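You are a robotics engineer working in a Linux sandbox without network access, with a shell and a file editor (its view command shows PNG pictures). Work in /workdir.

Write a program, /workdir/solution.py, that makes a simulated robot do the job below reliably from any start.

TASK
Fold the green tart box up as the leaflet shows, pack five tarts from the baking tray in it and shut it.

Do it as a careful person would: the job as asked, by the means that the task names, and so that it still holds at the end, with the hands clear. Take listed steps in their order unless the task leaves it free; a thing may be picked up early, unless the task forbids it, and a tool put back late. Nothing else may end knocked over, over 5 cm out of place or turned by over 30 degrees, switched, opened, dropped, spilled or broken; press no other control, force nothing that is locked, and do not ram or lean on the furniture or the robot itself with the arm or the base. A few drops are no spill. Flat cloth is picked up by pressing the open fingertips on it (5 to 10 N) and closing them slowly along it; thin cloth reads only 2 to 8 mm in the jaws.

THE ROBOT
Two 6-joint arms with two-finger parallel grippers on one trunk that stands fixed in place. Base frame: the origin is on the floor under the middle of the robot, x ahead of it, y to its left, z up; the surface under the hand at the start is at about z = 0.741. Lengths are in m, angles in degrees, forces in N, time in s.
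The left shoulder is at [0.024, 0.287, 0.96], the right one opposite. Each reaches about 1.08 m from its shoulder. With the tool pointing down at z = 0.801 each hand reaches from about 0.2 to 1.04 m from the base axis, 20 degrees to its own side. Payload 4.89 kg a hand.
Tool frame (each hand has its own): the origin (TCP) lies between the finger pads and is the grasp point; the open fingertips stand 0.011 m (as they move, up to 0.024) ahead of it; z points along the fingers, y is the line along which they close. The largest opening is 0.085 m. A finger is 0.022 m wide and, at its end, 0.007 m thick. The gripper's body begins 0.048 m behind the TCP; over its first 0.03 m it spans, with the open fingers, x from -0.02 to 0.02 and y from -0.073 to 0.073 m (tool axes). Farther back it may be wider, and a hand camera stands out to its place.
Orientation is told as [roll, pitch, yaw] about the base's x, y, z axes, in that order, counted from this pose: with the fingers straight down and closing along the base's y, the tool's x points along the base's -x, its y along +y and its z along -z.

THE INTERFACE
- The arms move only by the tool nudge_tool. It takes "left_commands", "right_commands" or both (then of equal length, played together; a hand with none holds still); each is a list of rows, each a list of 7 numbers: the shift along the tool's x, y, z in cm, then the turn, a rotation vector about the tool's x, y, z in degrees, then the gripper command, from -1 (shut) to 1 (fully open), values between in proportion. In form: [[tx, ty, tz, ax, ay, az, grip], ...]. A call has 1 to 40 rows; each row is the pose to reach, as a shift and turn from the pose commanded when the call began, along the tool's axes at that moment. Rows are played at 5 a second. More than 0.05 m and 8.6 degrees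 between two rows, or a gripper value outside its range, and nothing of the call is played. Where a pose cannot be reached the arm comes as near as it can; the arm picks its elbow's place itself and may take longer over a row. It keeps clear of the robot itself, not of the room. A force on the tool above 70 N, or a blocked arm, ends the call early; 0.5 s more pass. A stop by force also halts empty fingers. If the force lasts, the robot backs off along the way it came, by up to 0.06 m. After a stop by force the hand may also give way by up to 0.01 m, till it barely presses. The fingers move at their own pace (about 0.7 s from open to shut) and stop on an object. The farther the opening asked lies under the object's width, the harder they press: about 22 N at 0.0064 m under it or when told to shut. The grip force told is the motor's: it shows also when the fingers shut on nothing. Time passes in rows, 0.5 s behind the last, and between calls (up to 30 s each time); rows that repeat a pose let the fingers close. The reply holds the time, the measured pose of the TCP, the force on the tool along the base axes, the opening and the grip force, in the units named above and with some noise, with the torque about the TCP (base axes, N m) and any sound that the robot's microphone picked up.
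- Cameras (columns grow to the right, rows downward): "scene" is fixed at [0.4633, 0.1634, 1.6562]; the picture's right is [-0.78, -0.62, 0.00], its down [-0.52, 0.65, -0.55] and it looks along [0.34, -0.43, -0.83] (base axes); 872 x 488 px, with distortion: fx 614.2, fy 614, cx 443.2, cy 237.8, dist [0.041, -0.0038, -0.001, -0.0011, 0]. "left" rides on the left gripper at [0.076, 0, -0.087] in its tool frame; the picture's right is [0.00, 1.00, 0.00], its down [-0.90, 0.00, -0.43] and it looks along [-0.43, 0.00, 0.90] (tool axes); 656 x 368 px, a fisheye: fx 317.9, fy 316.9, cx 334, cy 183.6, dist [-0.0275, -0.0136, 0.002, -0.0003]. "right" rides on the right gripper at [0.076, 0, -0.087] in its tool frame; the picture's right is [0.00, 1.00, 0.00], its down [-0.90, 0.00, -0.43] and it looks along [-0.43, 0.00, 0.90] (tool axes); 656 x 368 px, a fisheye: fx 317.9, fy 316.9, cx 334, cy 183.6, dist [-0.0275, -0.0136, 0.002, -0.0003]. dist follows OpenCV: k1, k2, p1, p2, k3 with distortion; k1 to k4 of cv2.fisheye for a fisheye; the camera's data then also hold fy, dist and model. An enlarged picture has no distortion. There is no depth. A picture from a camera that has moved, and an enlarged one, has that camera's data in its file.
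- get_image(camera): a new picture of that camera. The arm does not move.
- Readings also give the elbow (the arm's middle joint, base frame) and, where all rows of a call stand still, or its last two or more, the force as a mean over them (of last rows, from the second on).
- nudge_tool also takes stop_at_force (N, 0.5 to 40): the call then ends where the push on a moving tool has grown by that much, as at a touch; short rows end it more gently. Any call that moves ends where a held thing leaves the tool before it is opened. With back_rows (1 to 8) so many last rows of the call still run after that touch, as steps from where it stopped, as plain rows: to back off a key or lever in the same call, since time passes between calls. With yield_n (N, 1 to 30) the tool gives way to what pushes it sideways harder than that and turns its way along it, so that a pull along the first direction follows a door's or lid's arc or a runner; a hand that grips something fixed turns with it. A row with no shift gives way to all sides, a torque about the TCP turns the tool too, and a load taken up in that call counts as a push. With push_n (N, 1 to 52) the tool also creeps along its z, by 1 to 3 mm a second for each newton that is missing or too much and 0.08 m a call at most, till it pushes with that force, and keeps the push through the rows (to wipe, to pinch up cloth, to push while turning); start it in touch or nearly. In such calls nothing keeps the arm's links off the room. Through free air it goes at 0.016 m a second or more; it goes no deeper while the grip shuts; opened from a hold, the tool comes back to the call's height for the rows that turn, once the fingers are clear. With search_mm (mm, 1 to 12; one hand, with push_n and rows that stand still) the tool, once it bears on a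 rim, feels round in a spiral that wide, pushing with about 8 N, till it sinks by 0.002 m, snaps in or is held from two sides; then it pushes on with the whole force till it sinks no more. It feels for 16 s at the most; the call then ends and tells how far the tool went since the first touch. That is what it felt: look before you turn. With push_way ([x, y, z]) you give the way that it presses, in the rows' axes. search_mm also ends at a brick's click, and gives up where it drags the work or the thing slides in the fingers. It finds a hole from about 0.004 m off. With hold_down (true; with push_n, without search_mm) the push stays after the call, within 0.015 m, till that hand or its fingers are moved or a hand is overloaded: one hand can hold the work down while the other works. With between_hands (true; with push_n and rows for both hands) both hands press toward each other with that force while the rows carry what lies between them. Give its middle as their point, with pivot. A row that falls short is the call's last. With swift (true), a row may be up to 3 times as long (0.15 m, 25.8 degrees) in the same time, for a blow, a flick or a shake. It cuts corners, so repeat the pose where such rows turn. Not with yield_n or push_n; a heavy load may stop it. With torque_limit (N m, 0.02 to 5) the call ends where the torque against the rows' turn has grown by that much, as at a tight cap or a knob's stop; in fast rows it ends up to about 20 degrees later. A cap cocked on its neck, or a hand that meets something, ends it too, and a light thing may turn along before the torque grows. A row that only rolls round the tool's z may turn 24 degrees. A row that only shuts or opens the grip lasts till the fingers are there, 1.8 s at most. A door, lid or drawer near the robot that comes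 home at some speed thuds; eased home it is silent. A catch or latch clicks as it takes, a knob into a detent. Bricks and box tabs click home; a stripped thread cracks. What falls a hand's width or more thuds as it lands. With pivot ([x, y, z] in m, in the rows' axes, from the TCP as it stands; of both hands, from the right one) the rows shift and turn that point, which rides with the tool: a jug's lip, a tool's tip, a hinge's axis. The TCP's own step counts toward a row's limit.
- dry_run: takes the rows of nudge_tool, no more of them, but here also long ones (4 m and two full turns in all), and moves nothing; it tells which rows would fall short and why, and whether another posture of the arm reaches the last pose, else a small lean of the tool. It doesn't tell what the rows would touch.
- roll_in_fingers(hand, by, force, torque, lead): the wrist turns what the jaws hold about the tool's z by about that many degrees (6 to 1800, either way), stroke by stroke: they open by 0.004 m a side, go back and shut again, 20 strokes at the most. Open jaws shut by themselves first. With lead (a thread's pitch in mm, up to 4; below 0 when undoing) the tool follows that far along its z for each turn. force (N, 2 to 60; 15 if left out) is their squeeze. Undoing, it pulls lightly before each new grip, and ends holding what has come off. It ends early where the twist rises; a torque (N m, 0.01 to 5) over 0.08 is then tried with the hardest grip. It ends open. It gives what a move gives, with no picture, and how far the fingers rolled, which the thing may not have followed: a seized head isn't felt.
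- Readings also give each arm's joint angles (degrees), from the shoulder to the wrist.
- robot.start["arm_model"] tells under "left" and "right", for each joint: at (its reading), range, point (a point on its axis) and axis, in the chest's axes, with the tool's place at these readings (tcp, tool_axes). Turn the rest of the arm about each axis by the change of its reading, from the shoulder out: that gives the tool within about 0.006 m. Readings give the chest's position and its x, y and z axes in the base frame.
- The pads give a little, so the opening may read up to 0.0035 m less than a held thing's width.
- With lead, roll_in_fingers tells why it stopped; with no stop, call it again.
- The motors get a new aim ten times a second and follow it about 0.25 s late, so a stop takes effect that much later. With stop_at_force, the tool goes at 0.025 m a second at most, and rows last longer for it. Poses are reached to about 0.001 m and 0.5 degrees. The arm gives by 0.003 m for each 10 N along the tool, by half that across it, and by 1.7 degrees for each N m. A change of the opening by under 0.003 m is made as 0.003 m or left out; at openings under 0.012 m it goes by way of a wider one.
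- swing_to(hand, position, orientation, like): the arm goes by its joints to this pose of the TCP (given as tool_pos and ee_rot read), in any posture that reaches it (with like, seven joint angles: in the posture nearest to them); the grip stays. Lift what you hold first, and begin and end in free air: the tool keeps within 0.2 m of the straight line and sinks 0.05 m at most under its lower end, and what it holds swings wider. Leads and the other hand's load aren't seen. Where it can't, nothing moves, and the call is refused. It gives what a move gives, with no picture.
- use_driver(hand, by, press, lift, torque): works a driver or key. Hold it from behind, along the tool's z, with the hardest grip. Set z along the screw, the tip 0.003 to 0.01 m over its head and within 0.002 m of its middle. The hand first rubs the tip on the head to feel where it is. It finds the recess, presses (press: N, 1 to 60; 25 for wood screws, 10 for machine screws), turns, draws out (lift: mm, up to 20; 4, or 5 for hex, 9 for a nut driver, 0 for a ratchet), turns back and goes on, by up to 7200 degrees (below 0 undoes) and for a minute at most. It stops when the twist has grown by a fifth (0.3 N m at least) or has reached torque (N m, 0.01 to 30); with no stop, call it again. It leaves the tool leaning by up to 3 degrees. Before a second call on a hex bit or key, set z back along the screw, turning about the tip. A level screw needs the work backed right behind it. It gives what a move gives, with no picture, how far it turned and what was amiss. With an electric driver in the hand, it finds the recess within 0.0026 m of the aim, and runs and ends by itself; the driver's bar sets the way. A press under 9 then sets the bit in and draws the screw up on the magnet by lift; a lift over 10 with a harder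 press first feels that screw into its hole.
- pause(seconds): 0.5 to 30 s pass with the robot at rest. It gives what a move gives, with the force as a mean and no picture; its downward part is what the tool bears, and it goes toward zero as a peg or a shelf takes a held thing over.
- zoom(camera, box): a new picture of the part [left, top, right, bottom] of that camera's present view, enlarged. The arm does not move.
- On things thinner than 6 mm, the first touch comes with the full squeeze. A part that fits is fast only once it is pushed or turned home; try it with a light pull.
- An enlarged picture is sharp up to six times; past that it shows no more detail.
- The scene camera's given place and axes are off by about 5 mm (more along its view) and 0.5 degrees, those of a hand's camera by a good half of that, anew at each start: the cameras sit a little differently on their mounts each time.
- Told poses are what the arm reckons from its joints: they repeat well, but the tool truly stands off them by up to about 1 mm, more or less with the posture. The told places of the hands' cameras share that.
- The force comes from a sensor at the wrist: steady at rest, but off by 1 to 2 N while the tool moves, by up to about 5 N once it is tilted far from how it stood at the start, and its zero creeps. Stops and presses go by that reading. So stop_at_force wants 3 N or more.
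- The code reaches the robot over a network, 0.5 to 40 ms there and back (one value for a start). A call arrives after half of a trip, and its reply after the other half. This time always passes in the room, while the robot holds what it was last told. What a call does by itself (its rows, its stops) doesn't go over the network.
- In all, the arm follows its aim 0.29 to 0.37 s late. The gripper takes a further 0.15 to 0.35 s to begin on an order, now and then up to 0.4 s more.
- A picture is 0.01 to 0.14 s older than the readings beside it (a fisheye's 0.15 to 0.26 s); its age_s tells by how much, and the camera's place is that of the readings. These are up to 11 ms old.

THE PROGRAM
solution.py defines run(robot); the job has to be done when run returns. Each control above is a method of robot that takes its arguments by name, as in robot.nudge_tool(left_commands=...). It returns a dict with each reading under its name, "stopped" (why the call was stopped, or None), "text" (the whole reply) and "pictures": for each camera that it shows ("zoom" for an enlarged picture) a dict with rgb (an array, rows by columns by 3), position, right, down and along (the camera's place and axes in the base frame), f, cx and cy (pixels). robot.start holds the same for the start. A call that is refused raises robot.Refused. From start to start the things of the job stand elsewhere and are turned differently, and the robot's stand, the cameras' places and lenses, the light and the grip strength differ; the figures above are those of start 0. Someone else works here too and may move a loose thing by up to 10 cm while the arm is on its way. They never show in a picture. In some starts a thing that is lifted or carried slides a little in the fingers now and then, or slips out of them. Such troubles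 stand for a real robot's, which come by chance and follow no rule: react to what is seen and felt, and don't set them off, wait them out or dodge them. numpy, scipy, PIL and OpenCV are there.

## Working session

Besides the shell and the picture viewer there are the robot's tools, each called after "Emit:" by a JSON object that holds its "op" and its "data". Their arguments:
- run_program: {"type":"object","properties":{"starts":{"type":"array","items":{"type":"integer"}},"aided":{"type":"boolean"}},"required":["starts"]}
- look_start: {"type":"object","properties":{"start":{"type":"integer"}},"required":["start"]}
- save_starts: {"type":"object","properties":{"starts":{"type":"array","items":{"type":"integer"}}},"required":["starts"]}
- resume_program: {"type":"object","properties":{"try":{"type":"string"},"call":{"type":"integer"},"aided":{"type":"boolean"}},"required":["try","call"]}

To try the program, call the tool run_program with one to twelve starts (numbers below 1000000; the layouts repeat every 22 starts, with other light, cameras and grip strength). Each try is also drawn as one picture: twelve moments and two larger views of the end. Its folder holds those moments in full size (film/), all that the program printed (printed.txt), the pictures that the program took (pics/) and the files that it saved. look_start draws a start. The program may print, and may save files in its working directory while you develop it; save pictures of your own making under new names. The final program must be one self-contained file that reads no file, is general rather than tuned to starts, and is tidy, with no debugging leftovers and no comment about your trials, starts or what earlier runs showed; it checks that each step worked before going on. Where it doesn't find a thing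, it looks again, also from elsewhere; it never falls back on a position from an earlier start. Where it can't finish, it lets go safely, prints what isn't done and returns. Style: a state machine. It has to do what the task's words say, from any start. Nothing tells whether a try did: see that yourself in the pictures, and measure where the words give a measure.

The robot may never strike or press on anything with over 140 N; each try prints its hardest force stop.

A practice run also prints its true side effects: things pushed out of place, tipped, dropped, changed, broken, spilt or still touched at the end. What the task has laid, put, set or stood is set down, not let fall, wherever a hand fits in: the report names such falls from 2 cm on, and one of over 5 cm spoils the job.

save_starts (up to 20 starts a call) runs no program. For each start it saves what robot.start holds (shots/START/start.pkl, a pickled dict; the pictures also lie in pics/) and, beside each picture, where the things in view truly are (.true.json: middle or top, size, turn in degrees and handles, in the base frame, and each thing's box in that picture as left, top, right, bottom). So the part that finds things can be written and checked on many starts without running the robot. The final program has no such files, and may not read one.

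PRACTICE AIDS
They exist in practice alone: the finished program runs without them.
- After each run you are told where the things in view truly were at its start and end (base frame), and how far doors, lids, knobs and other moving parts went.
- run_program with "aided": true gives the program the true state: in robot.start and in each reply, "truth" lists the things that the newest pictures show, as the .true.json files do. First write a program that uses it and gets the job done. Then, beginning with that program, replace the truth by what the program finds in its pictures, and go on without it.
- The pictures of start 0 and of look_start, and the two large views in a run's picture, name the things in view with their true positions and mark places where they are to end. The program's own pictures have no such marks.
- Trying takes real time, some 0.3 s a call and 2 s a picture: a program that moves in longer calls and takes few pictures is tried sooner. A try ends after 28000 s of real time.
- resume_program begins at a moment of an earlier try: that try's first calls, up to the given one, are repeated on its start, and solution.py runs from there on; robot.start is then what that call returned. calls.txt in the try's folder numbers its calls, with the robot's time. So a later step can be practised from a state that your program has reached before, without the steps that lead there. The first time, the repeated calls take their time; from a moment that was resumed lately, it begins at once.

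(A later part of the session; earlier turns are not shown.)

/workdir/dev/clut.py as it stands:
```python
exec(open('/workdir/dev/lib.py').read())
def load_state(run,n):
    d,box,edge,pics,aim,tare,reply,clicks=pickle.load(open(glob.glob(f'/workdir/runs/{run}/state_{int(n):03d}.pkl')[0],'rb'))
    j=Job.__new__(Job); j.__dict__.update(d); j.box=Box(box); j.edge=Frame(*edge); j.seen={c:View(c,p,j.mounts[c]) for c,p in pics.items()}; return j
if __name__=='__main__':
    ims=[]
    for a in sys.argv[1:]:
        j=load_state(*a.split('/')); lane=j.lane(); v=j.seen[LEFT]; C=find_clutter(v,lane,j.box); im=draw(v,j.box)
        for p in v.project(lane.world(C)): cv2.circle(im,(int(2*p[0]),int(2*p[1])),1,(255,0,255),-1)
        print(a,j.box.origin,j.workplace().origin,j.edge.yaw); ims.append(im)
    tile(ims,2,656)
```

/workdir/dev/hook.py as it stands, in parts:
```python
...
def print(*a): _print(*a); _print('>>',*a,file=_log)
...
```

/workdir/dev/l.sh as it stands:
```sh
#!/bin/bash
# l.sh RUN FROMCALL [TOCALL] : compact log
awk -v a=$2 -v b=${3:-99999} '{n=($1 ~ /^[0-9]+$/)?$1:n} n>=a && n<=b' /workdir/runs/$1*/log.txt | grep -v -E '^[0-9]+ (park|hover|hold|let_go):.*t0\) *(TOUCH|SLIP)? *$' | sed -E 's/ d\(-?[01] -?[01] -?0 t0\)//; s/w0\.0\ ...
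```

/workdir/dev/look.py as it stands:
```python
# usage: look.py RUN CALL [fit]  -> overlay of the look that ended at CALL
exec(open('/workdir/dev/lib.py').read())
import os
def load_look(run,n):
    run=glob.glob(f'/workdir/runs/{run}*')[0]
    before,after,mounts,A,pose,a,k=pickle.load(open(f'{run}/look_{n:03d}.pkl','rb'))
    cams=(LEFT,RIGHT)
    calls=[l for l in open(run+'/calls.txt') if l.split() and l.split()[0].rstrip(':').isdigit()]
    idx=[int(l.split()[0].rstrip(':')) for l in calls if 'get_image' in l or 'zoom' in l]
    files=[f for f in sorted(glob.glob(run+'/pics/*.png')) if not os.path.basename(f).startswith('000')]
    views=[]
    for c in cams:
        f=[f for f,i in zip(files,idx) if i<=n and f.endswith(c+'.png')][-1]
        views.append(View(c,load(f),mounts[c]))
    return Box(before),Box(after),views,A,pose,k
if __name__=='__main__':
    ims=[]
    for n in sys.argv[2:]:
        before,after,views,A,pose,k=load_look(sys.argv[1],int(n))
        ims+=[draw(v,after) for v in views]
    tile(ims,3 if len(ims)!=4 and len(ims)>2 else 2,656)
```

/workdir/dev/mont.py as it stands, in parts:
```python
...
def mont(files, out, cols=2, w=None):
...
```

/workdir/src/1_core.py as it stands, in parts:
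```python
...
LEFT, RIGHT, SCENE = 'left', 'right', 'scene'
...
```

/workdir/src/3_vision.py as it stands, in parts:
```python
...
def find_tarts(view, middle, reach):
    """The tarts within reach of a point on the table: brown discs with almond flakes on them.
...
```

Emit:
{"op": "run_program", "data": {"starts": [1,2,3,7,14,16], "aided": true}}

```text
start 1: the program ran to its end; ended at 466 s after 213 calls; force stops 0; side effects: none; picture: runs/066_start1/film.png
truly, at the start (base frame, m): green tart box middle [0.714, -0.224, 0.745], turned 167.0 degrees; tart middle [0.749, 0.111, 0.758], turned -68.0 degrees; green tart box inside top [0.714, -0.226, 0.746], turned 167.0 degrees; tart middle [0.818, 0.139, 0.758], turned 32.0 degrees; tart middle [0.888, 0.167, 0.758], turned 132.0 degrees; tart middle [0.845, 0.072, 0.758], turned 82.0 degrees; tart middle [0.775, 0.044, 0.758], turned -18.0 degrees; green tart box back wall middle [0.687, -0.339, 0.745], turned to -0.0 degrees (shut 90.0, open 0.0); green tart box lid middle [0.661, -0.447, 0.745], turned to 0.0 degrees (shut 90.0, open 0.0); green tart box right back ear middle [0.578, -0.312, 0.745], turned to 0.0 degrees (shut 90.0, open 0.0); green tart box right lid wing middle [0.561, -0.427, 0.745], turned to 0.0 degrees (shut 90.0, open 0.0); green tart box left back ear middle [0.796, -0.364, 0.745], turned to 0.0 degrees (shut 90.0, open 0.0); green tart box left lid wing middle [0.759, -0.474, 0.745], turned to 0.0 degrees (shut 90.0, open 0.0); green tart box lid flap middle [0.636, -0.552, 0.745], turned to 0.0 degrees (shut 90.0, open 0.0); green tart box right side middle [0.605, -0.198, 0.745], turned to 0.0 degrees (shut 90.0, open 0.0); green tart box left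 side middle [0.823, -0.251, 0.745], turned to 0.0 degrees (shut 90.0, open 0.0)
truly, at the end (base frame, m): green tart box middle [0.682, -0.163, 0.745], turned 174.0 degrees; tart middle [0.749, 0.111, 0.758], turned -68.0 degrees; green tart box inside top [0.682, -0.165, 0.747], turned 174.0 degrees; tart middle [0.818, 0.139, 0.758], turned 32.0 degrees; tart middle [0.888, 0.167, 0.758], turned 132.0 degrees; tart middle [0.845, 0.072, 0.758], turned 82.0 degrees; tart middle [0.775, 0.044, 0.758], turned -18.0 degrees; green tart box left back ear middle [0.732, -0.262, 0.771], turned to 79.2 degrees (shut 90.0, open 0.0); green tart box right back ear middle [0.615, -0.25, 0.771], turned to 80.3 degrees (shut 90.0, open 0.0); green tart box back wall middle [0.67, -0.28, 0.745], turned to 0.0 degrees (shut 90.0, open 0.0); green tart box left side middle [0.769, -0.172, 0.771], turned to 88.1 degrees (shut 90.0, open 0.0); green tart box right side middle [0.596, -0.155, 0.771], turned to 89.6 degrees (shut 90.0, open 0.0); green tart box inner wall middle [0.693, -0.045, 0.807], turned to 31.0 degrees (shut 90.0, open 0.0); green tart box lid middle [0.659, -0.391, 0.745], turned to -0.0 degrees (shut 90.0, open 0.0); green tart box right front ear middle [0.634, -0.068, 0.771], turned to 86.0 degrees (shut 90.0, open 0.0); green tart box left front ear middle [0.749, -0.078, 0.771], turned to 84.3 degrees (shut 90.0, open 0.0)
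truly, parts that move: green tart box back wall turns from 90 (shut) to 0 (open) degrees: -0 at the start, -0.3 to 2 on the way, 0 at the end; green tart box lid turns from 90 (shut) to 0 (open) degrees: 0 at the start, 0 to 0.1 on the way, -0 at the end; green tart box right back ear turns from 90 (shut) to 0 (open) degrees: 0 at the start, -59.3 to 151.6 on the way, 80.3 at the end; green tart box right lid wing turns from 90 (shut) to 0 (open) degrees: 0 at the start, 0 to 0 on the way, 0 at the end; green tart box left back ear turns from 90 (shut) to 0 (open) degrees: 0 at the start, -50 to 149.8 on the way, 79.2 at the end; green tart box left lid wing turns from 90 (shut) to 0 (open) degrees: 0 at the start, 0 to 0.1 on the way, 0.1 at the end; green tart box lid flap turns from 90 (shut) to 0 (open) degrees: 0 at the start, 0 to 0 on the way, -0 at the end; green tart box right side turns from 90 (shut) to 0 (open) degrees: 0 at the start, 0 to 155 on the way, 89.6 at the end
lock_front_wall: the front wall stands at 45 degrees
lock_front_wall: the front wall stands at 42 degrees
Not done: lock front wall, raise back wall, fold wings, fold flap, pack tarts, shut lid
calls 213 real 488 NB80 FB79 NS90 FS88 IW31 NF86 FW40 WT47 FF84

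start 2: the program ran to its end; ended at 386 s after 181 calls; force stops 1, the hardest at 70 N; side effects: none; picture: runs/066_start2/film.png
truly, at the start (base frame, m): green tart box middle [0.695, -0.361, 0.733], turned 176.0 degrees; tart middle [0.752, 0.046, 0.747], turned -95.0 degrees; green tart box inside top [0.694, -0.363, 0.735], turned 176.0 degrees; tart middle [0.715, -0.051, 0.747], turned -45.0 degrees; tart middle [0.82, 0.078, 0.747], turned 165.0 degrees; tart middle [0.85, 0.013, 0.747], turned 115.0 degrees; tart middle [0.782, -0.019, 0.747], turned -145.0 degrees; green tart box right side middle [0.583, -0.353, 0.733], turned to 0.0 degrees (shut 90.0, open 0.0); green tart box right front ear middle [0.591, -0.236, 0.733], turned to -0.0 degrees (shut 90.0, open 0.0); green tart box front wall middle [0.703, -0.244, 0.733], turned to -0.0 degrees (shut 90.0, open 0.0); green tart box wall top middle [0.705, -0.215, 0.733], turned to -0.0 degrees (shut 90.0, open 0.0); green tart box right back ear middle [0.574, -0.47, 0.733], turned to 0.0 degrees (shut 90.0, open 0.0); green tart box inner wall middle [0.707, -0.187, 0.733], turned to 0.0 degrees (shut 90.0, open 0.0); green tart box back wall middle [0.686, -0.478, 0.733], turned to -0.0 degrees (shut 90.0, open 0.0); green tart box left side middle [0.806, -0.369, 0.733], turned to 0.0 degrees (shut 90.0, open 0.0); green tart box left front ear middle [0.815, -0.252, 0.733], turned to -0.0 degrees (shut 90.0, open 0.0)
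truly, at the end (base frame, m): green tart box middle [0.658, -0.227, 0.733], turned 174.0 degrees; tart middle [0.752, 0.046, 0.747], turned -95.0 degrees; green tart box inside top [0.658, -0.229, 0.735], turned 174.0 degrees; tart middle [0.725, -0.022, 0.747], turned -43.0 degrees; tart middle [0.82, 0.078, 0.747], turned 165.0 degrees; tart middle [0.85, 0.013, 0.747], turned 115.0 degrees; tart middle [0.782, -0.019, 0.747], turned -145.0 degrees; green tart box right back ear middle [0.59, -0.314, 0.759], turned to 80.5 degrees (shut 90.0, open 0.0); green tart box left back ear middle [0.707, -0.326, 0.76], turned to 79.6 degrees (shut 90.0, open 0.0); green tart box back wall middle [0.646, -0.344, 0.734], turned to 0.0 degrees (shut 90.0, open 0.0); green tart box right side middle [0.572, -0.218, 0.759], turned to 89.8 degrees (shut 90.0, open 0.0); green tart box left side middle [0.745, -0.236, 0.759], turned to 88.2 degrees (shut 90.0, open 0.0); green tart box inner wall middle [0.668, -0.125, 0.796], turned to 33.0 degrees (shut 90.0, open 0.0); green tart box lid middle [0.635, -0.455, 0.734], turned to -0.0 degrees (shut 90.0, open 0.0); green tart box right front ear middle [0.61, -0.132, 0.759], turned to 87.2 degrees (shut 90.0, open 0.0); green tart box left front ear middle [0.725, -0.143, 0.76], turned to 85.9 degrees (shut 90.0, open 0.0)
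truly, parts that move: green tart box right side turns from 90 (shut) to 0 (open) degrees: 0 at the start, 0 to 154.9 on the way, 89.8 at the end; green tart box right front ear turns from 90 (shut) to 0 (open) degrees: -0 at the start, -59.1 to 149.3 on the way, 87.2 at the end; green tart box front wall turns from 90 (shut) to 0 (open) degrees: -0 at the start, -0 to 90.5 on the way, 51.6 at the end; green tart box wall top turns from 90 (shut) to 0 (open) degrees: -0 at the start, -0.3 to 97.9 on the way, 55.4 at the end; green tart box right back ear turns from 90 (shut) to 0 (open) degrees: 0 at the start, -59.1 to 151.2 on the way, 80.5 at the end; green tart box inner wall turns from 90 (shut) to 0 (open) degrees: 0 at the start, 0 to 60.1 on the way, 33 at the end; green tart box back wall turns from 90 (shut) to 0 (open) degrees: -0 at the start, -0.2 to 1.7 on the way, 0 at the end; green tart box left side turns from 90 (shut) to 0 (open) degrees: 0 at the start, 0 to 151.7 on the way, 88.2 at the end
lock_front_wall: a move was stopped: stopped in row 10 (right hand): the force on the tool passed its limit at 70 N (the readings are from after the stop); the commanded pose is now the measured one
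lock_front_wall: the box has moved
Not done: lock front wall, raise back wall, fold wings, fold flap, pack tarts, shut lid
calls 181 real 407 NS90 NF87 FW52 WT55 NB80 IW33 FS88 FF86 FB80

start 3: the program ran to its end; ended at 437 s after 193 calls; force stops 0; side effects: none; picture: runs/066_start3/film.png
truly, at the start (base frame, m): green tart box middle [0.748, -0.212, 0.747], turned -170.0 degrees; tart middle [0.884, 0.201, 0.76], turned -111.0 degrees; green tart box inside top [0.749, -0.214, 0.748], turned -170.0 degrees; tart middle [0.896, 0.13, 0.76], turned -161.0 degrees; tart middle [0.958, 0.213, 0.76], turned 149.0 degrees; tart middle [0.97, 0.142, 0.76], turned 99.0 degrees; tart middle [0.822, 0.118, 0.76], turned -61.0 degrees; green tart box right side middle [0.638, -0.232, 0.747], turned to 0.0 degrees (shut 90.0, open 0.0); green tart box right back ear middle [0.659, -0.347, 0.747], turned to 0.0 degrees (shut 90.0, open 0.0); green tart box right front ear middle [0.617, -0.116, 0.747], turned to -0.0 degrees (shut 90.0, open 0.0); green tart box back wall middle [0.769, -0.327, 0.747], turned to -0.0 degrees (shut 90.0, open 0.0); green tart box front wall middle [0.727, -0.097, 0.747], turned to -0.0 degrees (shut 90.0, open 0.0); green tart box right lid wing middle [0.689, -0.459, 0.747], turned to 0.0 degrees (shut 90.0, open 0.0); green tart box wall top middle [0.722, -0.068, 0.747], turned to -0.0 degrees (shut 90.0, open 0.0); green tart box inner wall middle [0.717, -0.04, 0.747], turned to 0.0 degrees (shut 90.0, open 0.0); green tart box lid middle [0.789, -0.438, 0.747], turned to 0.0 degrees (shut 90.0, open 0.0)
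truly, at the end (base frame, m): green tart box middle [0.699, -0.166, 0.747], turned -178.0 degrees; tart middle [0.884, 0.201, 0.76], turned -111.0 degrees; green tart box inside top [0.699, -0.168, 0.748], turned -178.0 degrees; tart middle [0.896, 0.13, 0.76], turned -161.0 degrees; tart middle [0.958, 0.213, 0.76], turned 149.0 degrees; tart middle [0.97, 0.142, 0.76], turned 99.0 degrees; tart middle [0.822, 0.118, 0.76], turned -61.0 degrees; green tart box left back ear middle [0.762, -0.259, 0.773], turned to 77.1 degrees (shut 90.0, open 0.0); green tart box right back ear middle [0.643, -0.264, 0.772], turned to 75.9 degrees (shut 90.0, open 0.0); green tart box back wall middle [0.703, -0.284, 0.747], turned to 0.0 degrees (shut 90.0, open 0.0); green tart box right side middle [0.612, -0.17, 0.772], turned to 89.6 degrees (shut 90.0, open 0.0); green tart box left side middle [0.786, -0.163, 0.772], turned to 88.0 degrees (shut 90.0, open 0.0); green tart box inner wall middle [0.694, -0.048, 0.809], turned to 34.1 degrees (shut 90.0, open 0.0); green tart box lid middle [0.707, -0.396, 0.747], turned to -0.0 degrees (shut 90.0, open 0.0); green tart box right front ear middle [0.638, -0.078, 0.772], turned to 86.0 degrees (shut 90.0, open 0.0); green tart box wall top middle [0.694, -0.036, 0.783], turned to 44.6 degrees (shut 90.0, open 0.0)
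truly, parts that move: green tart box right side turns from 90 (shut) to 0 (open) degrees: 0 at the start, 0 to 154.9 on the way, 89.6 at the end; green tart box right back ear turns from 90 (shut) to 0 (open) degrees: 0 at the start, -59.1 to 151.4 on the way, 75.9 at the end; green tart box right front ear turns from 90 (shut) to 0 (open) degrees: -0 at the start, -59.2 to 151.1 on the way, 86 at the end; green tart box back wall turns from 90 (shut) to 0 (open) degrees: -0 at the start, -0 to 1.8 on the way, 0 at the end; green tart box front wall turns from 90 (shut) to 0 (open) degrees: -0 at the start, -0 to 90.5 on the way, 40.3 at the end; green tart box right lid wing turns from 90 (shut) to 0 (open) degrees: 0 at the start, 0 to 0 on the way, 0 at the end; green tart box wall top turns from 90 (shut) to 0 (open) degrees: -0 at the start, -0.4 to 97.7 on the way, 44.6 at the end; green tart box inner wall turns from 90 (shut) to 0 (open) degrees: 0 at the start, 0 to 79.6 on the way, 34.1 at the end
lock_front_wall: the box is not seen
lock_front_wall: the front wall stands at 43 degrees
Not done: lock front wall, raise back wall, fold wings, fold flap, pack tarts, shut lid
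calls 193 real 484 NS90 NB76 NF86 FW40 WT45 IW34 FB77 FS88 FF84

start 7: the program ran to its end; ended at 792 s after 375 calls; force stops 0; side effects: none; picture: runs/066_start7/film.png
truly, at the start (base frame, m): green tart box middle [0.816, -0.181, 0.745], turned -167.0 degrees; tart middle [0.804, 0.097, 0.758], turned 108.0 degrees; green tart box inside top [0.817, -0.183, 0.746], turned -167.0 degrees; tart middle [0.71, 0.143, 0.758], turned -102.0 degrees; tart middle [0.782, 0.166, 0.758], turned 158.0 degrees; tart middle [0.732, 0.074, 0.758], turned -152.0 degrees; tart middle [0.661, 0.051, 0.758], turned -52.0 degrees; baking tray middle [0.721, 0.108, 0.748], turned 108.0 degrees; green tart box right front ear middle [0.681, -0.091, 0.745], turned to -0.0 degrees (shut 90.0, open 0.0); green tart box right side middle [0.707, -0.206, 0.745], turned to 0.0 degrees (shut 90.0, open 0.0); green tart box right back ear middle [0.733, -0.32, 0.745], turned to 0.0 degrees (shut 90.0, open 0.0); green tart box front wall middle [0.791, -0.067, 0.745], turned to -0.0 degrees (shut 90.0, open 0.0); green tart box wall top middle [0.784, -0.039, 0.745], turned to -0.0 degrees (shut 90.0, open 0.0); green tart box inner wall middle [0.778, -0.011, 0.745], turned to 0.0 degrees (shut 90.0, open 0.0)
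truly, at the end (base frame, m): green tart box middle [0.673, -0.148, 0.745], turned -173.0 degrees; green tart box inside top [0.673, -0.15, 0.746], turned -173.0 degrees; green tart box wall top middle [0.663, -0.06, 0.796], turned to 86.4 degrees (shut 90.0, open 0.0); green tart box back wall middle [0.684, -0.239, 0.77], turned to 90.0 degrees (shut 90.0, open 0.0); green tart box front wall middle [0.662, -0.057, 0.77], turned to 89.4 degrees (shut 90.0, open 0.0); green tart box lid middle [0.674, -0.153, 0.793], turned to 91.4 degrees (shut 90.0, open 0.0); green tart box inner wall middle [0.663, -0.064, 0.771], turned to 92.7 degrees (shut 90.0, open 0.0); green tart box lid flap middle [0.664, -0.067, 0.77], turned to 88.8 degrees (shut 90.0, open 0.0); baking tray middle [0.721, 0.108, 0.748], turned 108.0 degrees; green tart box left side middle [0.759, -0.138, 0.77], turned to 89.4 degrees (shut 90.0, open 0.0); green tart box right lid wing middle [0.594, -0.159, 0.774], turned to 96.2 degrees (shut 90.0, open 0.0); green tart box right side middle [0.587, -0.158, 0.77], turned to 89.4 degrees (shut 90.0, open 0.0)
truly, parts that move: green tart box right front ear turns from 90 (shut) to 0 (open) degrees: -0 at the start, -60.1 to 151 on the way, 89.6 at the end; green tart box right side turns from 90 (shut) to 0 (open) degrees: 0 at the start, 0 to 155.2 on the way, 89.4 at the end; green tart box right back ear turns from 90 (shut) to 0 (open) degrees: 0 at the start, -60.1 to 152.8 on the way, 89.6 at the end; green tart box front wall turns from 90 (shut) to 0 (open) degrees: -0 at the start, -0 to 90.5 on the way, 89.4 at the end; green tart box wall top turns from 90 (shut) to 0 (open) degrees: -0 at the start, -0.6 to 97.9 on the way, 86.4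 at the end; green tart box inner wall turns from 90 (shut) to 0 (open) degrees: 0 at the start, 0 to 103.5 on the way, 92.7 at the end; green tart box back wall turns from 90 (shut) to 0 (open) degrees: -0 at the start, -0.1 to 90.5 on the way, 90 at the end; green tart box right lid wing turns from 90 (shut) to 0 (open) degrees: 0 at the start, 0 to 164.6 on the way, 96.2 at the end
shut_lid: the box is not seen
shut_lid: the box is not seen
Not done: shut lid
calls 375 real 902 NF90 NS89 NB90 FW89 WT86 IW93 BW90 NW96 LID91 FS89 FB90 FF90 FWG96 FL89

start 14: the program ran to its end; ended at 448 s after 204 calls; force stops 0; side effects: none; picture: runs/066_start14/film.png
truly, at the start (base frame, m): green tart box middle [0.829, -0.179, 0.746], turned 137.0 degrees; tart middle [0.873, 0.108, 0.759], turned 90.0 degrees; green tart box inside top [0.828, -0.18, 0.747], turned 137.0 degrees; tart middle [0.798, 0.108, 0.759], turned -170.0 degrees; tart middle [0.797, 0.18, 0.759], turned -120.0 degrees; tart middle [0.723, 0.107, 0.759], turned -70.0 degrees; tart middle [0.872, 0.18, 0.759], turned 140.0 degrees; green tart box right back ear middle [0.668, -0.187, 0.746], turned to 0.0 degrees (shut 90.0, open 0.0); green tart box right lid wing middle [0.596, -0.279, 0.746], turned to 0.0 degrees (shut 90.0, open 0.0); green tart box back wall middle [0.749, -0.264, 0.746], turned to -0.0 degrees (shut 90.0, open 0.0); green tart box right side middle [0.747, -0.102, 0.746], turned to 0.0 degrees (shut 90.0, open 0.0); green tart box lid middle [0.672, -0.346, 0.746], turned to 0.0 degrees (shut 90.0, open 0.0); green tart box lid flap middle [0.599, -0.424, 0.746], turned to 0.0 degrees (shut 90.0, open 0.0); green tart box left back ear middle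 [0.831, -0.341, 0.746], turned to 0.0 degrees (shut 90.0, open 0.0); green tart box left lid wing middle [0.745, -0.418, 0.746], turned to 0.0 degrees (shut 90.0, open 0.0); green tart box right front ear middle [0.828, -0.016, 0.746], turned to -0.0 degrees (shut 90.0, open 0.0)
truly, at the end (base frame, m): green tart box middle [0.683, -0.169, 0.746], turned 175.0 degrees; tart middle [0.873, 0.108, 0.759], turned 90.0 degrees; green tart box inside top [0.683, -0.17, 0.747], turned 175.0 degrees; tart middle [0.798, 0.108, 0.759], turned -170.0 degrees; tart middle [0.797, 0.18, 0.759], turned -120.0 degrees; tart middle [0.723, 0.107, 0.759], turned -70.0 degrees; tart middle [0.872, 0.18, 0.759], turned 140.0 degrees; green tart box left back ear middle [0.734, -0.267, 0.772], turned to 79.6 degrees (shut 90.0, open 0.0); green tart box right back ear middle [0.617, -0.256, 0.771], turned to 80.2 degrees (shut 90.0, open 0.0); green tart box back wall middle [0.673, -0.286, 0.746], turned to -0.0 degrees (shut 90.0, open 0.0); green tart box right side middle [0.597, -0.161, 0.771], turned to 89.6 degrees (shut 90.0, open 0.0); green tart box left side middle [0.771, -0.177, 0.771], turned to 87.4 degrees (shut 90.0, open 0.0); green tart box inner wall middle [0.694, -0.051, 0.808], turned to 29.5 degrees (shut 90.0, open 0.0); green tart box lid middle [0.663, -0.397, 0.746], turned to -0.0 degrees (shut 90.0, open 0.0); green tart box right front ear middle [0.634, -0.074, 0.771], turned to 85.9 degrees (shut 90.0, open 0.0); green tart box left front ear middle [0.75, -0.083, 0.772], turned to 84.6 degrees (shut 90.0, open 0.0)
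truly, parts that move: green tart box right back ear turns from 90 (shut) to 0 (open) degrees: 0 at the start, -58.3 to 151.3 on the way, 80.2 at the end; green tart box right lid wing turns from 90 (shut) to 0 (open) degrees: 0 at the start, 0 to 0.1 on the way, 0.1 at the end; green tart box back wall turns from 90 (shut) to 0 (open) degrees: -0 at the start, -0.1 to 2 on the way, -0 at the end; green tart box right side turns from 90 (shut) to 0 (open) degrees: 0 at the start, 0 to 154.7 on the way, 89.6 at the end; green tart box lid turns from 90 (shut) to 0 (open) degrees: 0 at the start, 0 to 0.1 on the way, -0 at the end; green tart box lid flap turns from 90 (shut) to 0 (open) degrees: 0 at the start, 0 to 0 on the way, -0 at the end; green tart box left back ear turns from 90 (shut) to 0 (open) degrees: 0 at the start, -42.7 to 150.2 on the way, 79.6 at the end; green tart box left lid wing turns from 90 (shut) to 0 (open) degrees: 0 at the start, 0 to 0.1 on the way, 0.1 at the end
lock_front_wall: the front wall stands at 52 degrees
lock_front_wall: the box is not seen
Not done: lock front wall, raise back wall, fold wings, fold flap, pack tarts, shut lid
calls 204 real 471 NB80 NS90 FB80 NF86 FS87 FW40 WT47 IW30 FF85

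start 16: the program ran to its end; ended at 823 s after 392 calls; force stops 0; side effects: tart was dropped, not set down; tart was dropped, not set down; tart was dropped, not set down; tart was dropped, not set down; tart was dropped, not set down; tart was let fall 15 cm into its place; picture: runs/066_start16/film.png
truly, at the start (base frame, m): green tart box middle [0.74, -0.173, 0.744], turned 143.0 degrees; tart middle [0.745, 0.114, 0.757], turned -81.0 degrees; green tart box inside top [0.739, -0.175, 0.745], turned 143.0 degrees; tart middle [0.893, 0.084, 0.757], turned 79.0 degrees; tart middle [0.907, 0.155, 0.757], turned 129.0 degrees; tart middle [0.819, 0.099, 0.757], turned 179.0 degrees; tart middle [0.833, 0.169, 0.757], turned -131.0 degrees; green tart box right back ear middle [0.581, -0.2, 0.744], turned to 0.0 degrees (shut 90.0, open 0.0); green tart box back wall middle [0.67, -0.267, 0.744], turned to -0.0 degrees (shut 90.0, open 0.0); green tart box right side middle [0.65, -0.106, 0.744], turned to 0.0 degrees (shut 90.0, open 0.0); green tart box right lid wing middle [0.52, -0.299, 0.744], turned to 0.0 degrees (shut 90.0, open 0.0); green tart box lid middle [0.604, -0.357, 0.744], turned to -0.0 degrees (shut 90.0, open 0.0); green tart box left back ear middle [0.761, -0.334, 0.744], turned to 0.0 degrees (shut 90.0, open 0.0); green tart box left side middle [0.83, -0.24, 0.744], turned to -0.0 degrees (shut 90.0, open 0.0); green tart box right front ear middle [0.721, -0.012, 0.744], turned to -0.0 degrees (shut 90.0, open 0.0); green tart box front wall middle [0.81, -0.079, 0.744], turned to -0.0 degrees (shut 90.0, open 0.0)
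truly, at the end (base frame, m): green tart box middle [0.687, -0.161, 0.744], turned 173.0 degrees; tart middle [0.677, -0.193, 0.756], turned -130.0 degrees; green tart box inside top [0.686, -0.162, 0.745], turned 173.0 degrees; tart middle [0.743, -0.199, 0.756], turned 46.0 degrees; tart middle [0.683, -0.143, 0.768], turned -47.0 degrees; tart middle [0.725, -0.242, 0.768], turned 14.0 degrees; tart middle [0.703, -0.222, 0.768], turned 78.0 degrees; green tart box lid flap middle [0.653, -0.425, 0.902], turned to 56.3 degrees (shut 90.0, open 0.0); baking tray middle [0.826, 0.134, 0.747], turned 79.0 degrees; green tart box left lid wing middle [0.742, -0.361, 0.844], turned to 94.6 degrees (shut 90.0, open 0.0); green tart box lid middle [0.661, -0.361, 0.826], turned to 6.7 degrees (shut 90.0, open 0.0); green tart box right lid wing middle [0.582, -0.34, 0.844], turned to 94.5 degrees (shut 90.0, open 0.0); green tart box left back ear middle [0.733, -0.259, 0.77], turned to 83.8 degrees (shut 90.0, open 0.0); green tart box back wall middle [0.672, -0.273, 0.758], turned to 32.6 degrees (shut 90.0, open 0.0); green tart box right back ear middle [0.617, -0.243, 0.77], turned to 84.5 degrees (shut 90.0, open 0.0); green tart box left side middle [0.773, -0.172, 0.77], turned to 88.9 degrees (shut 90.0, open 0.0)
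truly, parts that move: green tart box right back ear turns from 90 (shut) to 0 (open) degrees: 0 at the start, -57.8 to 151.8 on the way, 84.5 at the end; green tart box back wall turns from 90 (shut) to 0 (open) degrees: -0 at the start, -0.1 to 90.5 on the way, 32.6 at the end; green tart box right side turns from 90 (shut) to 0 (open) degrees: 0 at the start, 0 to 154.6 on the way, 89.4 at the end; green tart box right lid wing turns from 90 (shut) to 0 (open) degrees: 0 at the start, 0 to 162 on the way, 94.5 at the end; green tart box lid turns from 90 (shut) to 0 (open) degrees: -0 at the start, -1.4 to 19.6 on the way, 6.7 at the end; green tart box left back ear turns from 90 (shut) to 0 (open) degrees: 0 at the start, -46.1 to 149.1 on the way, 83.8 at the end; green tart box left side turns from 90 (shut) to 0 (open) degrees: -0 at the start, -0 to 151.3 on the way, 88.9 at the end; green tart box right front ear turns from 90 (shut) to 0 (open) degrees: -0 at the start, -57.9 to 150.3 on the way, 89.6 at the end
pack_tarts: no more tarts are seen
pack_tarts: no more tarts are seen
Not done: pack tarts, shut lid
calls 392 real 919 NB84 BW33 NS89 NW94 LID7 FB84 FS89 NF90 FW89 FWG95 WT86 IW93 FL56 FF90
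```

```bash
cd /workdir && for s in 1 2 3 14 7 16; do echo "## $s"; grep -E '===== lock' runs/066_start$s/log.txt | head -1 | cut -c1-40; grep -E 'roll_front_wall' runs/066_start$s/log.txt | head -6 | tail -5 | sed -E 's/roll_front_wall//; s/w0\.0\/[0-9.]+//' | cut -c1-130; done; echo; grep -n -E '=====' runs/066_start16/log.txt | tail -4 | cut -c1-40
```

```text
## 1
===== lock_front_wall 140 t=291 NB80 FB7
166 :1056 L(-3.1 -71.1 85.3) F(-1 -3 2) r[1 2 35] d(-3 1 -1 t0) IW13 WT33 FW90 NF90 FS87  
167 :1056 L(-3.3 -58.8 24.5) F(-2 4 3) r[1 2 35] d(-3 1 -1 t0) IW56 WT98 FF90  
168 :1058 L(-3.3 -57.2 14.0) F(-1 6 8) r[1 2 34] d(-3 1 -1 t0) IW60  
169 :1059 L(-3.1 -61.0 21.8) F(-2 3 2) r[1 -11 35] d(-2 -9 -0 t0) IW66 WT93 TOUCH 
170 :1061 L(-3.6 -37.3 111.6) F(-1 -0 -0) r[1 -10 35] d(-2 -9 -0 t0) IW36 FS88 WT55 NF87 FW52  
## 2
===== lock_front_wall 140 t=293 NS81 NF8
165 :1048 L(-3.4 -212.4 79.9) F(0 -0 0) r[1 -0 36] d(-3 2 -1 t0)  
166 :1056 L(-2.9 -72.4 85.0) F(1 -2 3) r[1 -0 35] d(-3 2 -1 t0) IW13 WT33 FW90 NF90 FS86  
167 :1056 L(-2.9 -60.3 24.5) F(-0 4 4) r[1 -0 35] d(-3 2 -1 t0) IW59 WT98 FF91  
168 :1058 L(-3.2 -57.8 15.3) F(2 8 11) r[1 -0 35] d(-3 2 -1 t0) FF90  
169 :1059 L(-4.1 -55.8 16.3) F(2 1 2) d(-3 -4 -0 t0) FS90 stopped in row 10 (right hand): the force on the tool passed its limit a
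## 3
===== lock_front_wall 140 t=291 NS82 NB8
154 :1056 L(-3.3 -71.7 84.8) F(0 -3 4) r[2 0 35] d(-4 2 -0 t0) IW13 WT34 FW90 NF90 FS87  
155 :1056 L(-3.6 -60.2 24.1) F(-0 2 2) r[2 0 35] d(-4 2 -0 t0) IW58 WT98 FF90  
156 :1058 L(-3.6 -58.0 13.9) F(-0 5 6) r[2 0 35] d(-4 2 -0 t0) IW60  
157 :1059 L(-2.7 -67.7 29.8) F(-0 25 2) r[2 -12 34] d(-4 -17 1 t0) WT85 IW80  
158 :1061 L(-3.3 -27.8 112.8) F(-0 -1 -0) r[1 -11 35] d(-4 -17 1 t0) IW41 FS88 WT55 NF87 FW52  
## 14
===== lock_front_wall 139 t=290 NB80 NS8
153 :1056 L(-2.6 -72.4 85.1) F(-0 -3 2) r[3 1 38] d(-4 2 -1 t0) IW13 WT32 FW90 NF90  
154 :1056 L(-2.9 -60.0 24.4) F(-0 4 3) r[2 1 38] d(-4 2 -0 t0) IW57 WT98 FF92  
155 :1058 L(-2.9 -57.8 14.7) F(0 6 8) r[2 1 37] d(-4 2 -1 t0) IW60 FF90  
156 :1059 L(-3.3 -59.0 16.9) F(-0 1 2) r[2 -6 37] d(-3 -3 0 t0) IW62 TOUCH 
157 :1061 L(-3.6 -42.4 111.4) F(0 1 -1) r[2 -6 37] d(-3 -3 0 t0) IW34 FS88 WT55 NF87 FW52  
## 7
===== lock_front_wall 138 t=287 NF80 NS8
164 :1056 L(-4.3 -72.0 84.9) F(-1 -3 3) r[1 1 34] d(-2 3 -0 t0) IW13 WT33 FW90 NF90  
165 :1056 L(-3.6 -60.9 24.9) F(0 3 4) r[1 1 35] d(-2 2 -0 t0) IW59 WT98 FF90 FS90  
166 :1058 L(-3.9 -58.4 15.8) F(1 8 10) r[1 1 34] d(-2 2 -0 t0)  
167 :1059 L(-3.4 -72.5 21.6) F(0 3 -0) r[1 -16 36] d(-1 -10 1 t0) IW104 WT77 TOUCH 
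168 :1061 L(-6.3 -37.7 111.4) F(1 -0 -0) r[1 -14 36] d(-1 -9 1 t0) IW101  
## 16
===== lock_front_wall 139 t=296 NB81 NS8
153 :1056 L(-2.4 -71.2 84.4) F(0 -3 3) r[2 -0 36] d(-3 1 -0 t0) IW13 WT34 FW90 NF90 FS86  
154 :1056 L(-1.8 -59.5 24.2) F(-0 3 3) r[3 -0 35] d(-4 1 -0 t0) IW57 WT98 FF92  
155 :1058 L(-2.0 -57.4 13.5) F(-0 7 7) r[3 -1 35] d(-4 1 -0 t0) IW60 FF90  
156 :1059 L(-1.3 -72.8 19.6) F(-1 4 -2) r[1 -17 33] d(-2 -10 1 t0) IW105 WT76 TOUCH 
157 :1061 L(-4.8 -37.5 112.3) F(0 -0 -1) r[2 -14 36] d(-3 -9 1 t0) WT78 FS90 IW101  

208:===== fold_flap 236 t=552 NB85 BW38 
219:===== pack_tarts 248 t=576 NB84 BW33
306:===== pack_tarts 378 t=803 NB84 BW33
317:===== end 392 t=823 NB84 BW33 NS89 N
```

```bash
cd /workdir && dev/l.sh 066_start16 248 300 | cut -c1-140; grep -n "^16[0-9]" runs/066_start2/calls.txt | cut -c1-220
```

```text
249 seek_tart:1257 L(-17.2 -287.0 99.8)w85.2/0.0 F(0 -1 1)
251 pack_tart:1267 L(-17.0 -286.7 48.1)w61.2/0.1 F(0 0 -0)
253 pack_tart:1269 L(-16.9 -286.8 15.7)w61.2/0.1 F(0 0 -0)
254 pack_tart:1272 L(-16.9 -286.4 15.4)w44.0/11.3 F(0 0 0)
255 pack_tart:1273 L(-16.9 -286.5 26.8)w47.2/0.1 F(0 0 -0) SLIP
  LOOK 256 (694 -167 172.4) err(-0.5 -1.4 -0.1|-0.6) ag0.94
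258 carry_tart:1292 L(-34.1 45.5 76.5)w47.2/0.1 F(0 0 0) d(1 2 0 t0)
  LOOK 262 (693 -167 172.5) err(-0.4 -0.9 -0.1|-0.5) ag0.95
263 seek_tart:1257 L(-17.7 -283.2 100.7)w85.2/0.0 F(0 -1 1)
265 pack_tart:1267 L(-16.1 -283.1 47.2)w61.2/0.0 F(0 0 -0)
267 pack_tart:1269 L(-17.1 -282.9 16.3)w61.2/0.1 F(1 -1 0)
268 pack_tart:1272 L(-17.0 -282.8 15.6)w47.6/0.8 F(0 0 -0)
269 pack_tart:1273 L(-16.5 -282.8 46.1)w47.6/1.3 F(0 0 -1)
  LOOK 270 (694 -167 172.4) err(-0.6 -1.0 -0.1|-0.6) ag0.94
272 carry_tart:1292 L(-33.3 46.8 76.7)w47.6/1.4 F(0 1 -1)
274 park:678 L(-3.0 -221.0 290.6)w85.2/0.0 F(0 1 -1) R(-42.5 167.8 289.9)w84.8/0.0 F(0 0 -0) d(1 1 1 t0)  thud
  LOOK 276 (692 -167 172.5) err(0.3 -0.6 -0.1|-0.5) ag0.96 FL53/56
277 seek_tart:1257 L(-93.5 -280.8 100.5)w85.2/0.1 F(0 -1 0) d(-1 0 1 t0)
279 pack_tart:1267 L(-91.7 -281.1 47.7)w60.8/0.0 F(0 0 0) d(-1 0 1 t0)
281 pack_tart:1269 L(-90.8 -281.2 15.4)w60.8/0.0 F(0 0 0) d(-1 0 1 t0)
282 pack_tart:1272 L(-90.6 -281.3 15.9)w47.6/0.6 F(0 0 0) d(-1 0 1 t0)
283 pack_tart:1273 L(-90.6 -281.4 45.3)w47.6/0.6 F(0 -1 -1) d(-1 0 1 t0)
  LOOK 284 (693 -167 172.3) err(0.2 -0.9 -0.1|-0.7) ag0.95
286 carry_tart:1292 L(-33.0 46.0 76.0)w47.6/0.7 F(0 0 -0)
288 park:678 L(0.1 -220.5 290.4)w85.2/0.1 F(0 1 -1) R(-40.1 170.0 290.0)w84.8/0.1 F(0 0 0) d(-2 1 1 t0)  thud
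  LOOK 290 (695 -167 172.7) err(0.1 -0.6 -0.1|-0.3) ag0.95
  LOOK 293 (694 -169 173.0) err(1.1 0.8 -0.1|0.0) ag0.82
294 take_side:754 R(87.8 36.7 61.5)w24.4/0.0 F(1 1 1)
295 take_side:755 R(88.5 21.7 19.4)w24.4/0.0 F(0 1 0)
296 clasp:761 R(87.1 21.8 19.3)w3.2/16.6 F(0 1 1)
297 carry:772 R(87.1 21.4 19.9)w2.8/15.5 F(0 0 0) d(8 -8 0 t0)
298 carry:774 R(87.1 21.8 21.1)w36.0/0.1 F(0 0 1)
299 carry:775 R(87.2 21.7 80.7)w36.0/0.1 F(0 0 0)
  LOOK 302 (687 -159 172.5) err(-0.4 -0.7 -0.1|-0.5) ag0.96
160:160 326.4 s get_image
161:161 331.7 s nudge_tool
162:162 336.5 s nudge_tool
163:163 339.4 s nudge_tool
164:164 344.3 s nudge_tool
165:165 346.7 s nudge_tool
166:166 355.4 s nudge_tool
167:167 360.0 s nudge_tool
168:168 361.9 s nudge_tool
169:169 364.3 s nudge_tool
```

View /workdir/runs/066_start16/film.png

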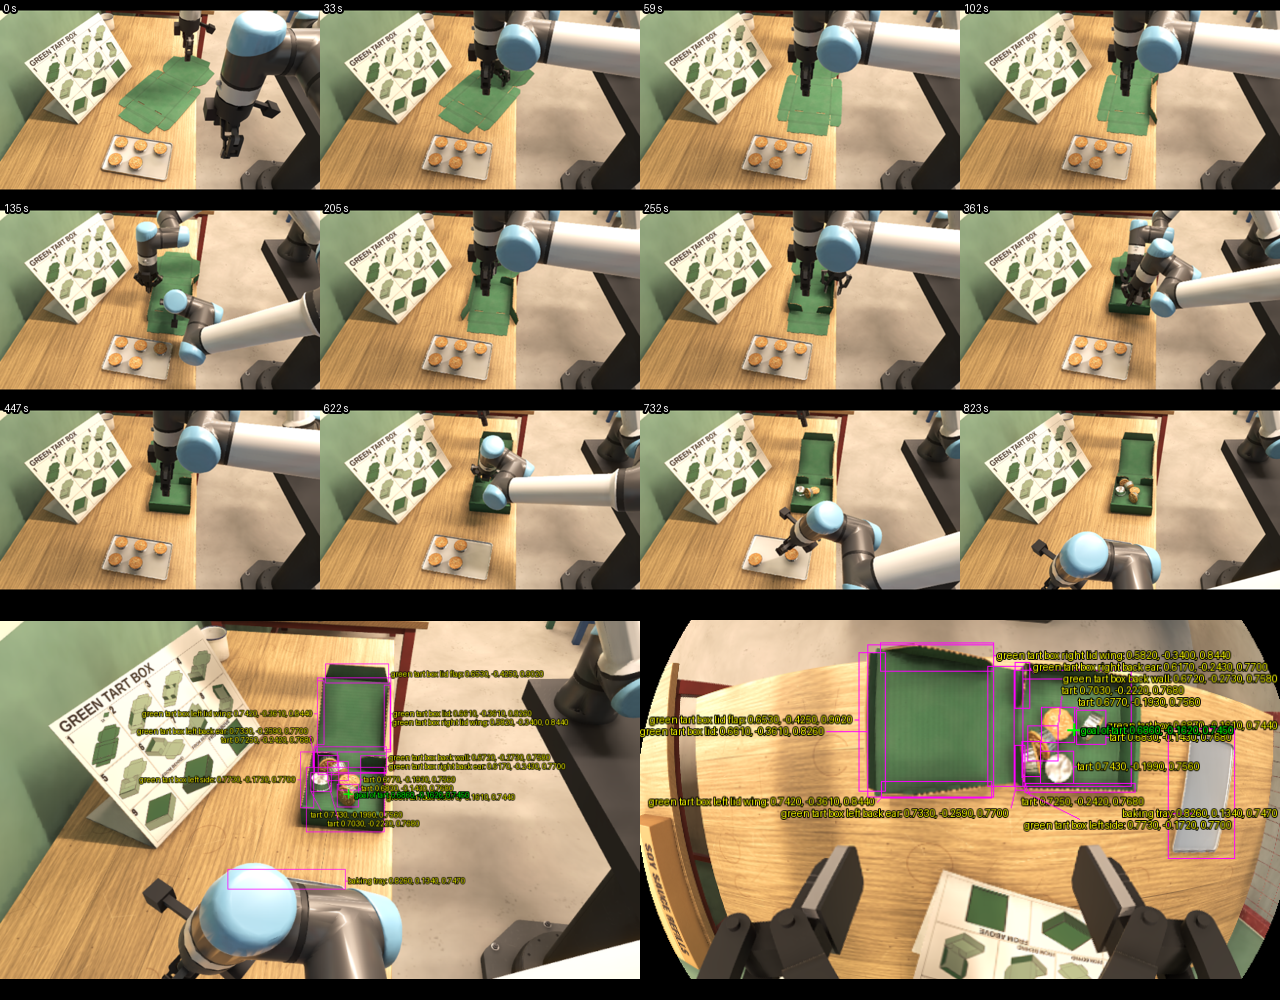

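```bash
cd /workdir && cat > dev/pic.py <<'E'
# pic.py RUN CALL... -> montage of the pictures taken in these calls
import sys,glob,os
def pic_files(run):
    run=glob.glob(f'/workdir/runs/{run}')[0]
    idx=[int(l.split()[0]) for l in open(run+'/calls.txt') if 'get_image' in l or 'zoom' in l]
    files=[f for f in sorted(glob.glob(run+'/pics/*.png')) if not os.path.basename(f).startswith('000')]
    return dict(zip(idx[-len(files):],files))
if __name__=='__main__':
    from mont import mont
    P=pic_files(sys.argv[1]); n=len(sys.argv)-2
    mont([P[int(c)] for c in sys.argv[2:]],'/tmp/m.png',min(n,3) if n!=4 else 2,560 if n>2 else 656)
E
python3 dev/pic.py 066_start16 252 257 259 271 273 287
```

```text
(no output)
```

View /tmp/m.png

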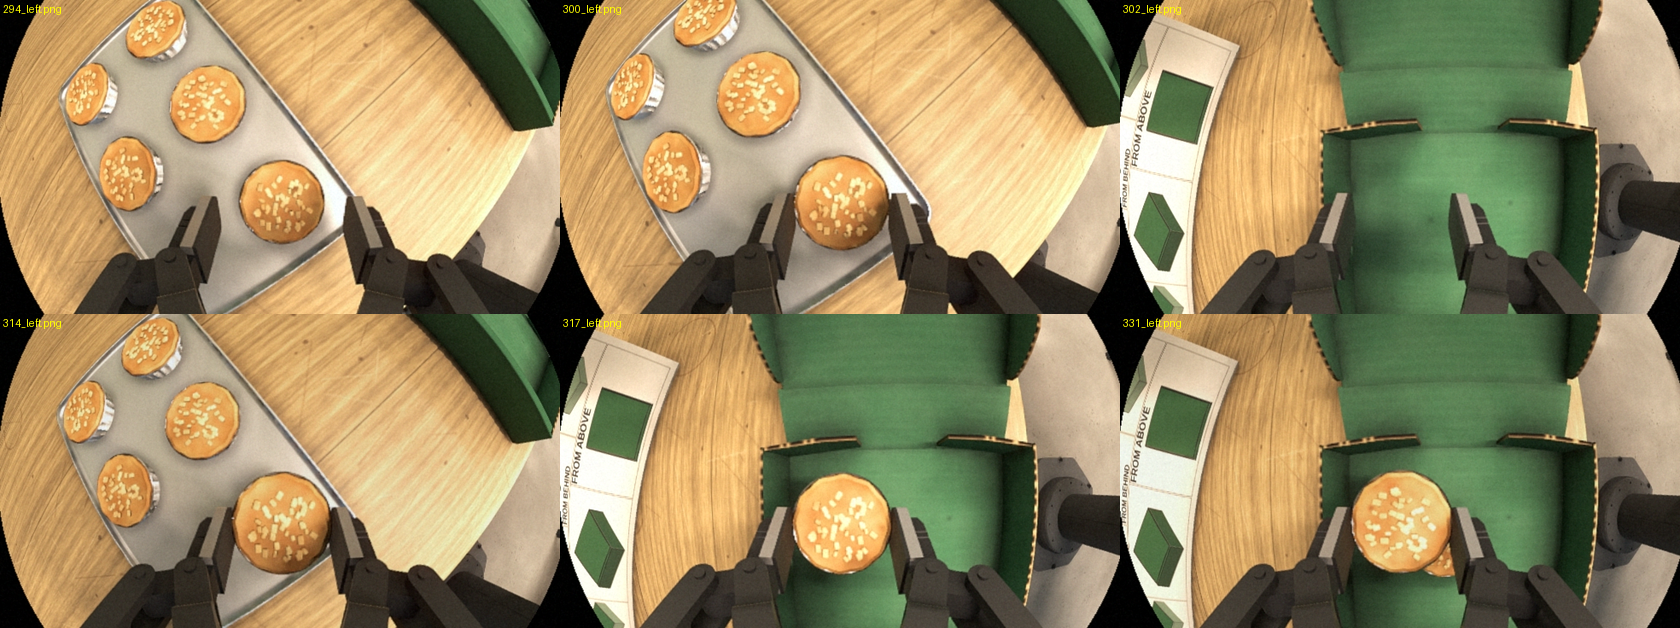

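```bash
cd /workdir && cat > /tmp/t.py <<'E'
exec(open('/workdir/dev/clut.py').read().split("if __name__")[0])
r='066_start2'
for f in sorted(glob.glob(f'/workdir/runs/{r}/state_*.pkl'))[1:]:
    j=load_state(r,f[-7:-4]); print(f[-7:-4],j.to_do[0],j.box.origin[:2].round(),[t[:2].round() for t in find_tarts(j.seen[LEFT],np.array([720,-40,j.box['z']]),40)])
E
python3 /tmp/t.py; dev/l.sh 066_start7 352 | cut -c1-150; python3 dev/look.py 066_start7 368
```

```text
018 raise_sides [ 694. -360.] [array([714., -50.])]
079 fold_back_ears [ 652. -336.] [array([714., -50.])]
097 fold_front_ears [ 651. -337.] [array([714., -51.])]
115 raise_front_wall [ 652. -337.] [array([714., -51.])]
140 lock_front_wall [ 652. -345.] [array([714., -50.])]
175 lock_front_wall [ 656. -226.] [array([724., -22.])]
181 lock_front_wall [ 657. -206.] [array([724., -22.])]
354 shut_lid:1323 L(1.3 -103.1 31.2) F(0 0 -0) R(-2.9 319.5 40.5)w0.0/18.4 F(-1 0 -1)
355 shut_lid:1327 R(0.5 132.0 12.1) F(1 0 0) BW57 NB87 FB87 LID9
356 shut_lid:1328 R(-0.1 99.5 38.7) F(1 4 -0) d(0 -2 0 t0) BW90 NB90 FB90
357 shut_lid:1329 R(1.1 109.7 48.9) F(-3 2 1) LID68
358 shut_lid:1330 L(-0.4 -125.4 102.8) F(0 0 -0)
359 shut_lid:1331 L(-0.5 -81.9 85.5) F(1 -4 1) FL104
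360 shut_lid:1334 L(-0.2 -89.2 56.1) F(0 -5 3) R(0.4 111.3 53.7)w0.0/18.5 F(-5 5 2) FL96 LID83
361 shut_lid:1336 L(0.9 -207.3 112.5) F(0 0 0)
362 shut_lid:1337 R(0.1 109.8 56.3) F(-2 1 2) LID91
363 shut_lid:1338
364 shut_lid:1339 R(0.0 123.3 41.8) F(-1 -1 -1) d(0 -2 0 t0)
365 shut_lid:1340 R(1.0 123.8 140.9) F(0 0 -1) d(0 -2 0 t0) FL89
  LOOK 368 (673 -150 187.0) err(-0.1 2.2 -1.0|0.2) ag0.09
>> shut_lid: the box is not seen
  LOOK 373 (673 -150 187.0) err(-0.1 2.2 -1.0|0.2) ag0.10
>> shut_lid: the box is not seen
>> Not done: shut lid
===== end 375 t=792 NF90 NS89 NB90 FW89 WT86 IW93 BW90 NW96 LID91 FS89 FB90 FF90 FWG96 FL89
>> calls 375 real 902 NF90 NS89 NB90 FW89 WT86 IW93 BW90 NW96 LID91 FS89 FB90 FF90 FWG96 FL89
```

View /tmp/m.png

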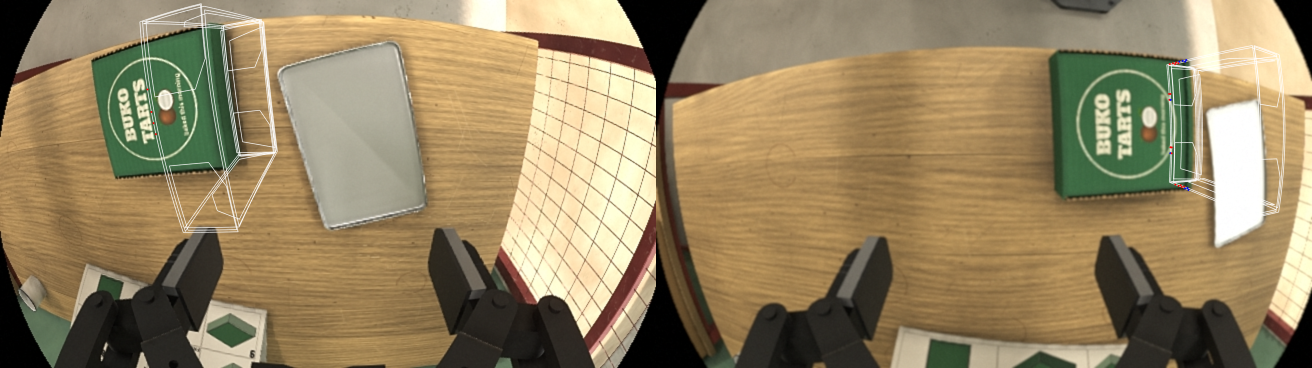

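```bash
cd /workdir && dev/l.sh 066_start2 137 164 | cut -c1-150; python3 dev/pic.py 066_start2 151 159
```

```text
137 raise_front_wall:1010 R(-0.3 21.6 78.9)w40.4/0.1 F(0 0 -0) FW46
  LOOK 140 (652 -345 173.5) err(0.6 -0.8 -0.6|0.5) ag0.97
===== lock_front_wall 140 t=293 NS81 NF80 FW46 NB81 IW1 FS79 FF84 FB80
  LOOK 143 (652 -345 173.5) err(0.4 -0.9 -0.6|0.1) ag0.95
144 take_side:754 R(91.4 34.6 62.3)w50.0/0.1 F(0 -1 0)
145 take_side:755 R(88.6 19.5 19.6)w50.0/0.0 F(0 0 0)
146 clasp:761 R(87.3 17.9 16.5)w2.8/30.5 F(0 0 0) NS86 NF83
147 carry:772 R(87.3 18.0 19.5)w2.8/31.0 F(0 0 0) d(9 -111 0 t1)
148 carry:774 R(88.0 18.5 20.8)w36.0/0.0 F(0 0 0) d(1 2 0 t0)
149 carry:775 R(88.0 18.3 81.0)w36.0/0.0 F(1 -1 -0) d(1 2 0 t0)
  LOOK 152 (655 -233 174.0) err(0.3 -1.0 -0.6|0.0) ag0.98
  LOOK 155 (655 -232 174.0) err(0.6 -1.6 -0.6|0.0) ag0.96
156 bear_down:705 R(0.8 27.9 17.9)w40.0/0.1 F(0 0 1) d(-1 2 0 t0)
157 bear_down:706 R(0.4 28.1 9.7)w40.0/0.0 F(0 0 2) d(-1 2 0 t0) TOUCH
158 bear_down:709 R(-0.1 27.9 9.3)w41.6/5.0 F(3 -2 27) d(-1 2 0 t0)
  LOOK 160 (656 -233 174.0) err(0.1 -1.5 0.4|-0.1) ag0.94
161 straighten_sides:1070 L(-121.3 -51.6 35.2) F(-2 0 -1) r[3 -4 35]
162 straighten_sides:1071 L(-124.9 -48.0 115.0) F(0 0 -1) r[6 -1 35] d(2 2 1 t0) FS88
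163 straighten_sides:1070 L(111.4 -54.5 33.9) F(0 0 -0) r[6 0 35] d(2 2 1 t0)
164 straighten_sides:1071 L(117.9 -50.6 114.8) F(0 0 -1) r[1 0 35] d(-3 2 -1 t0) NS90 NF86
```

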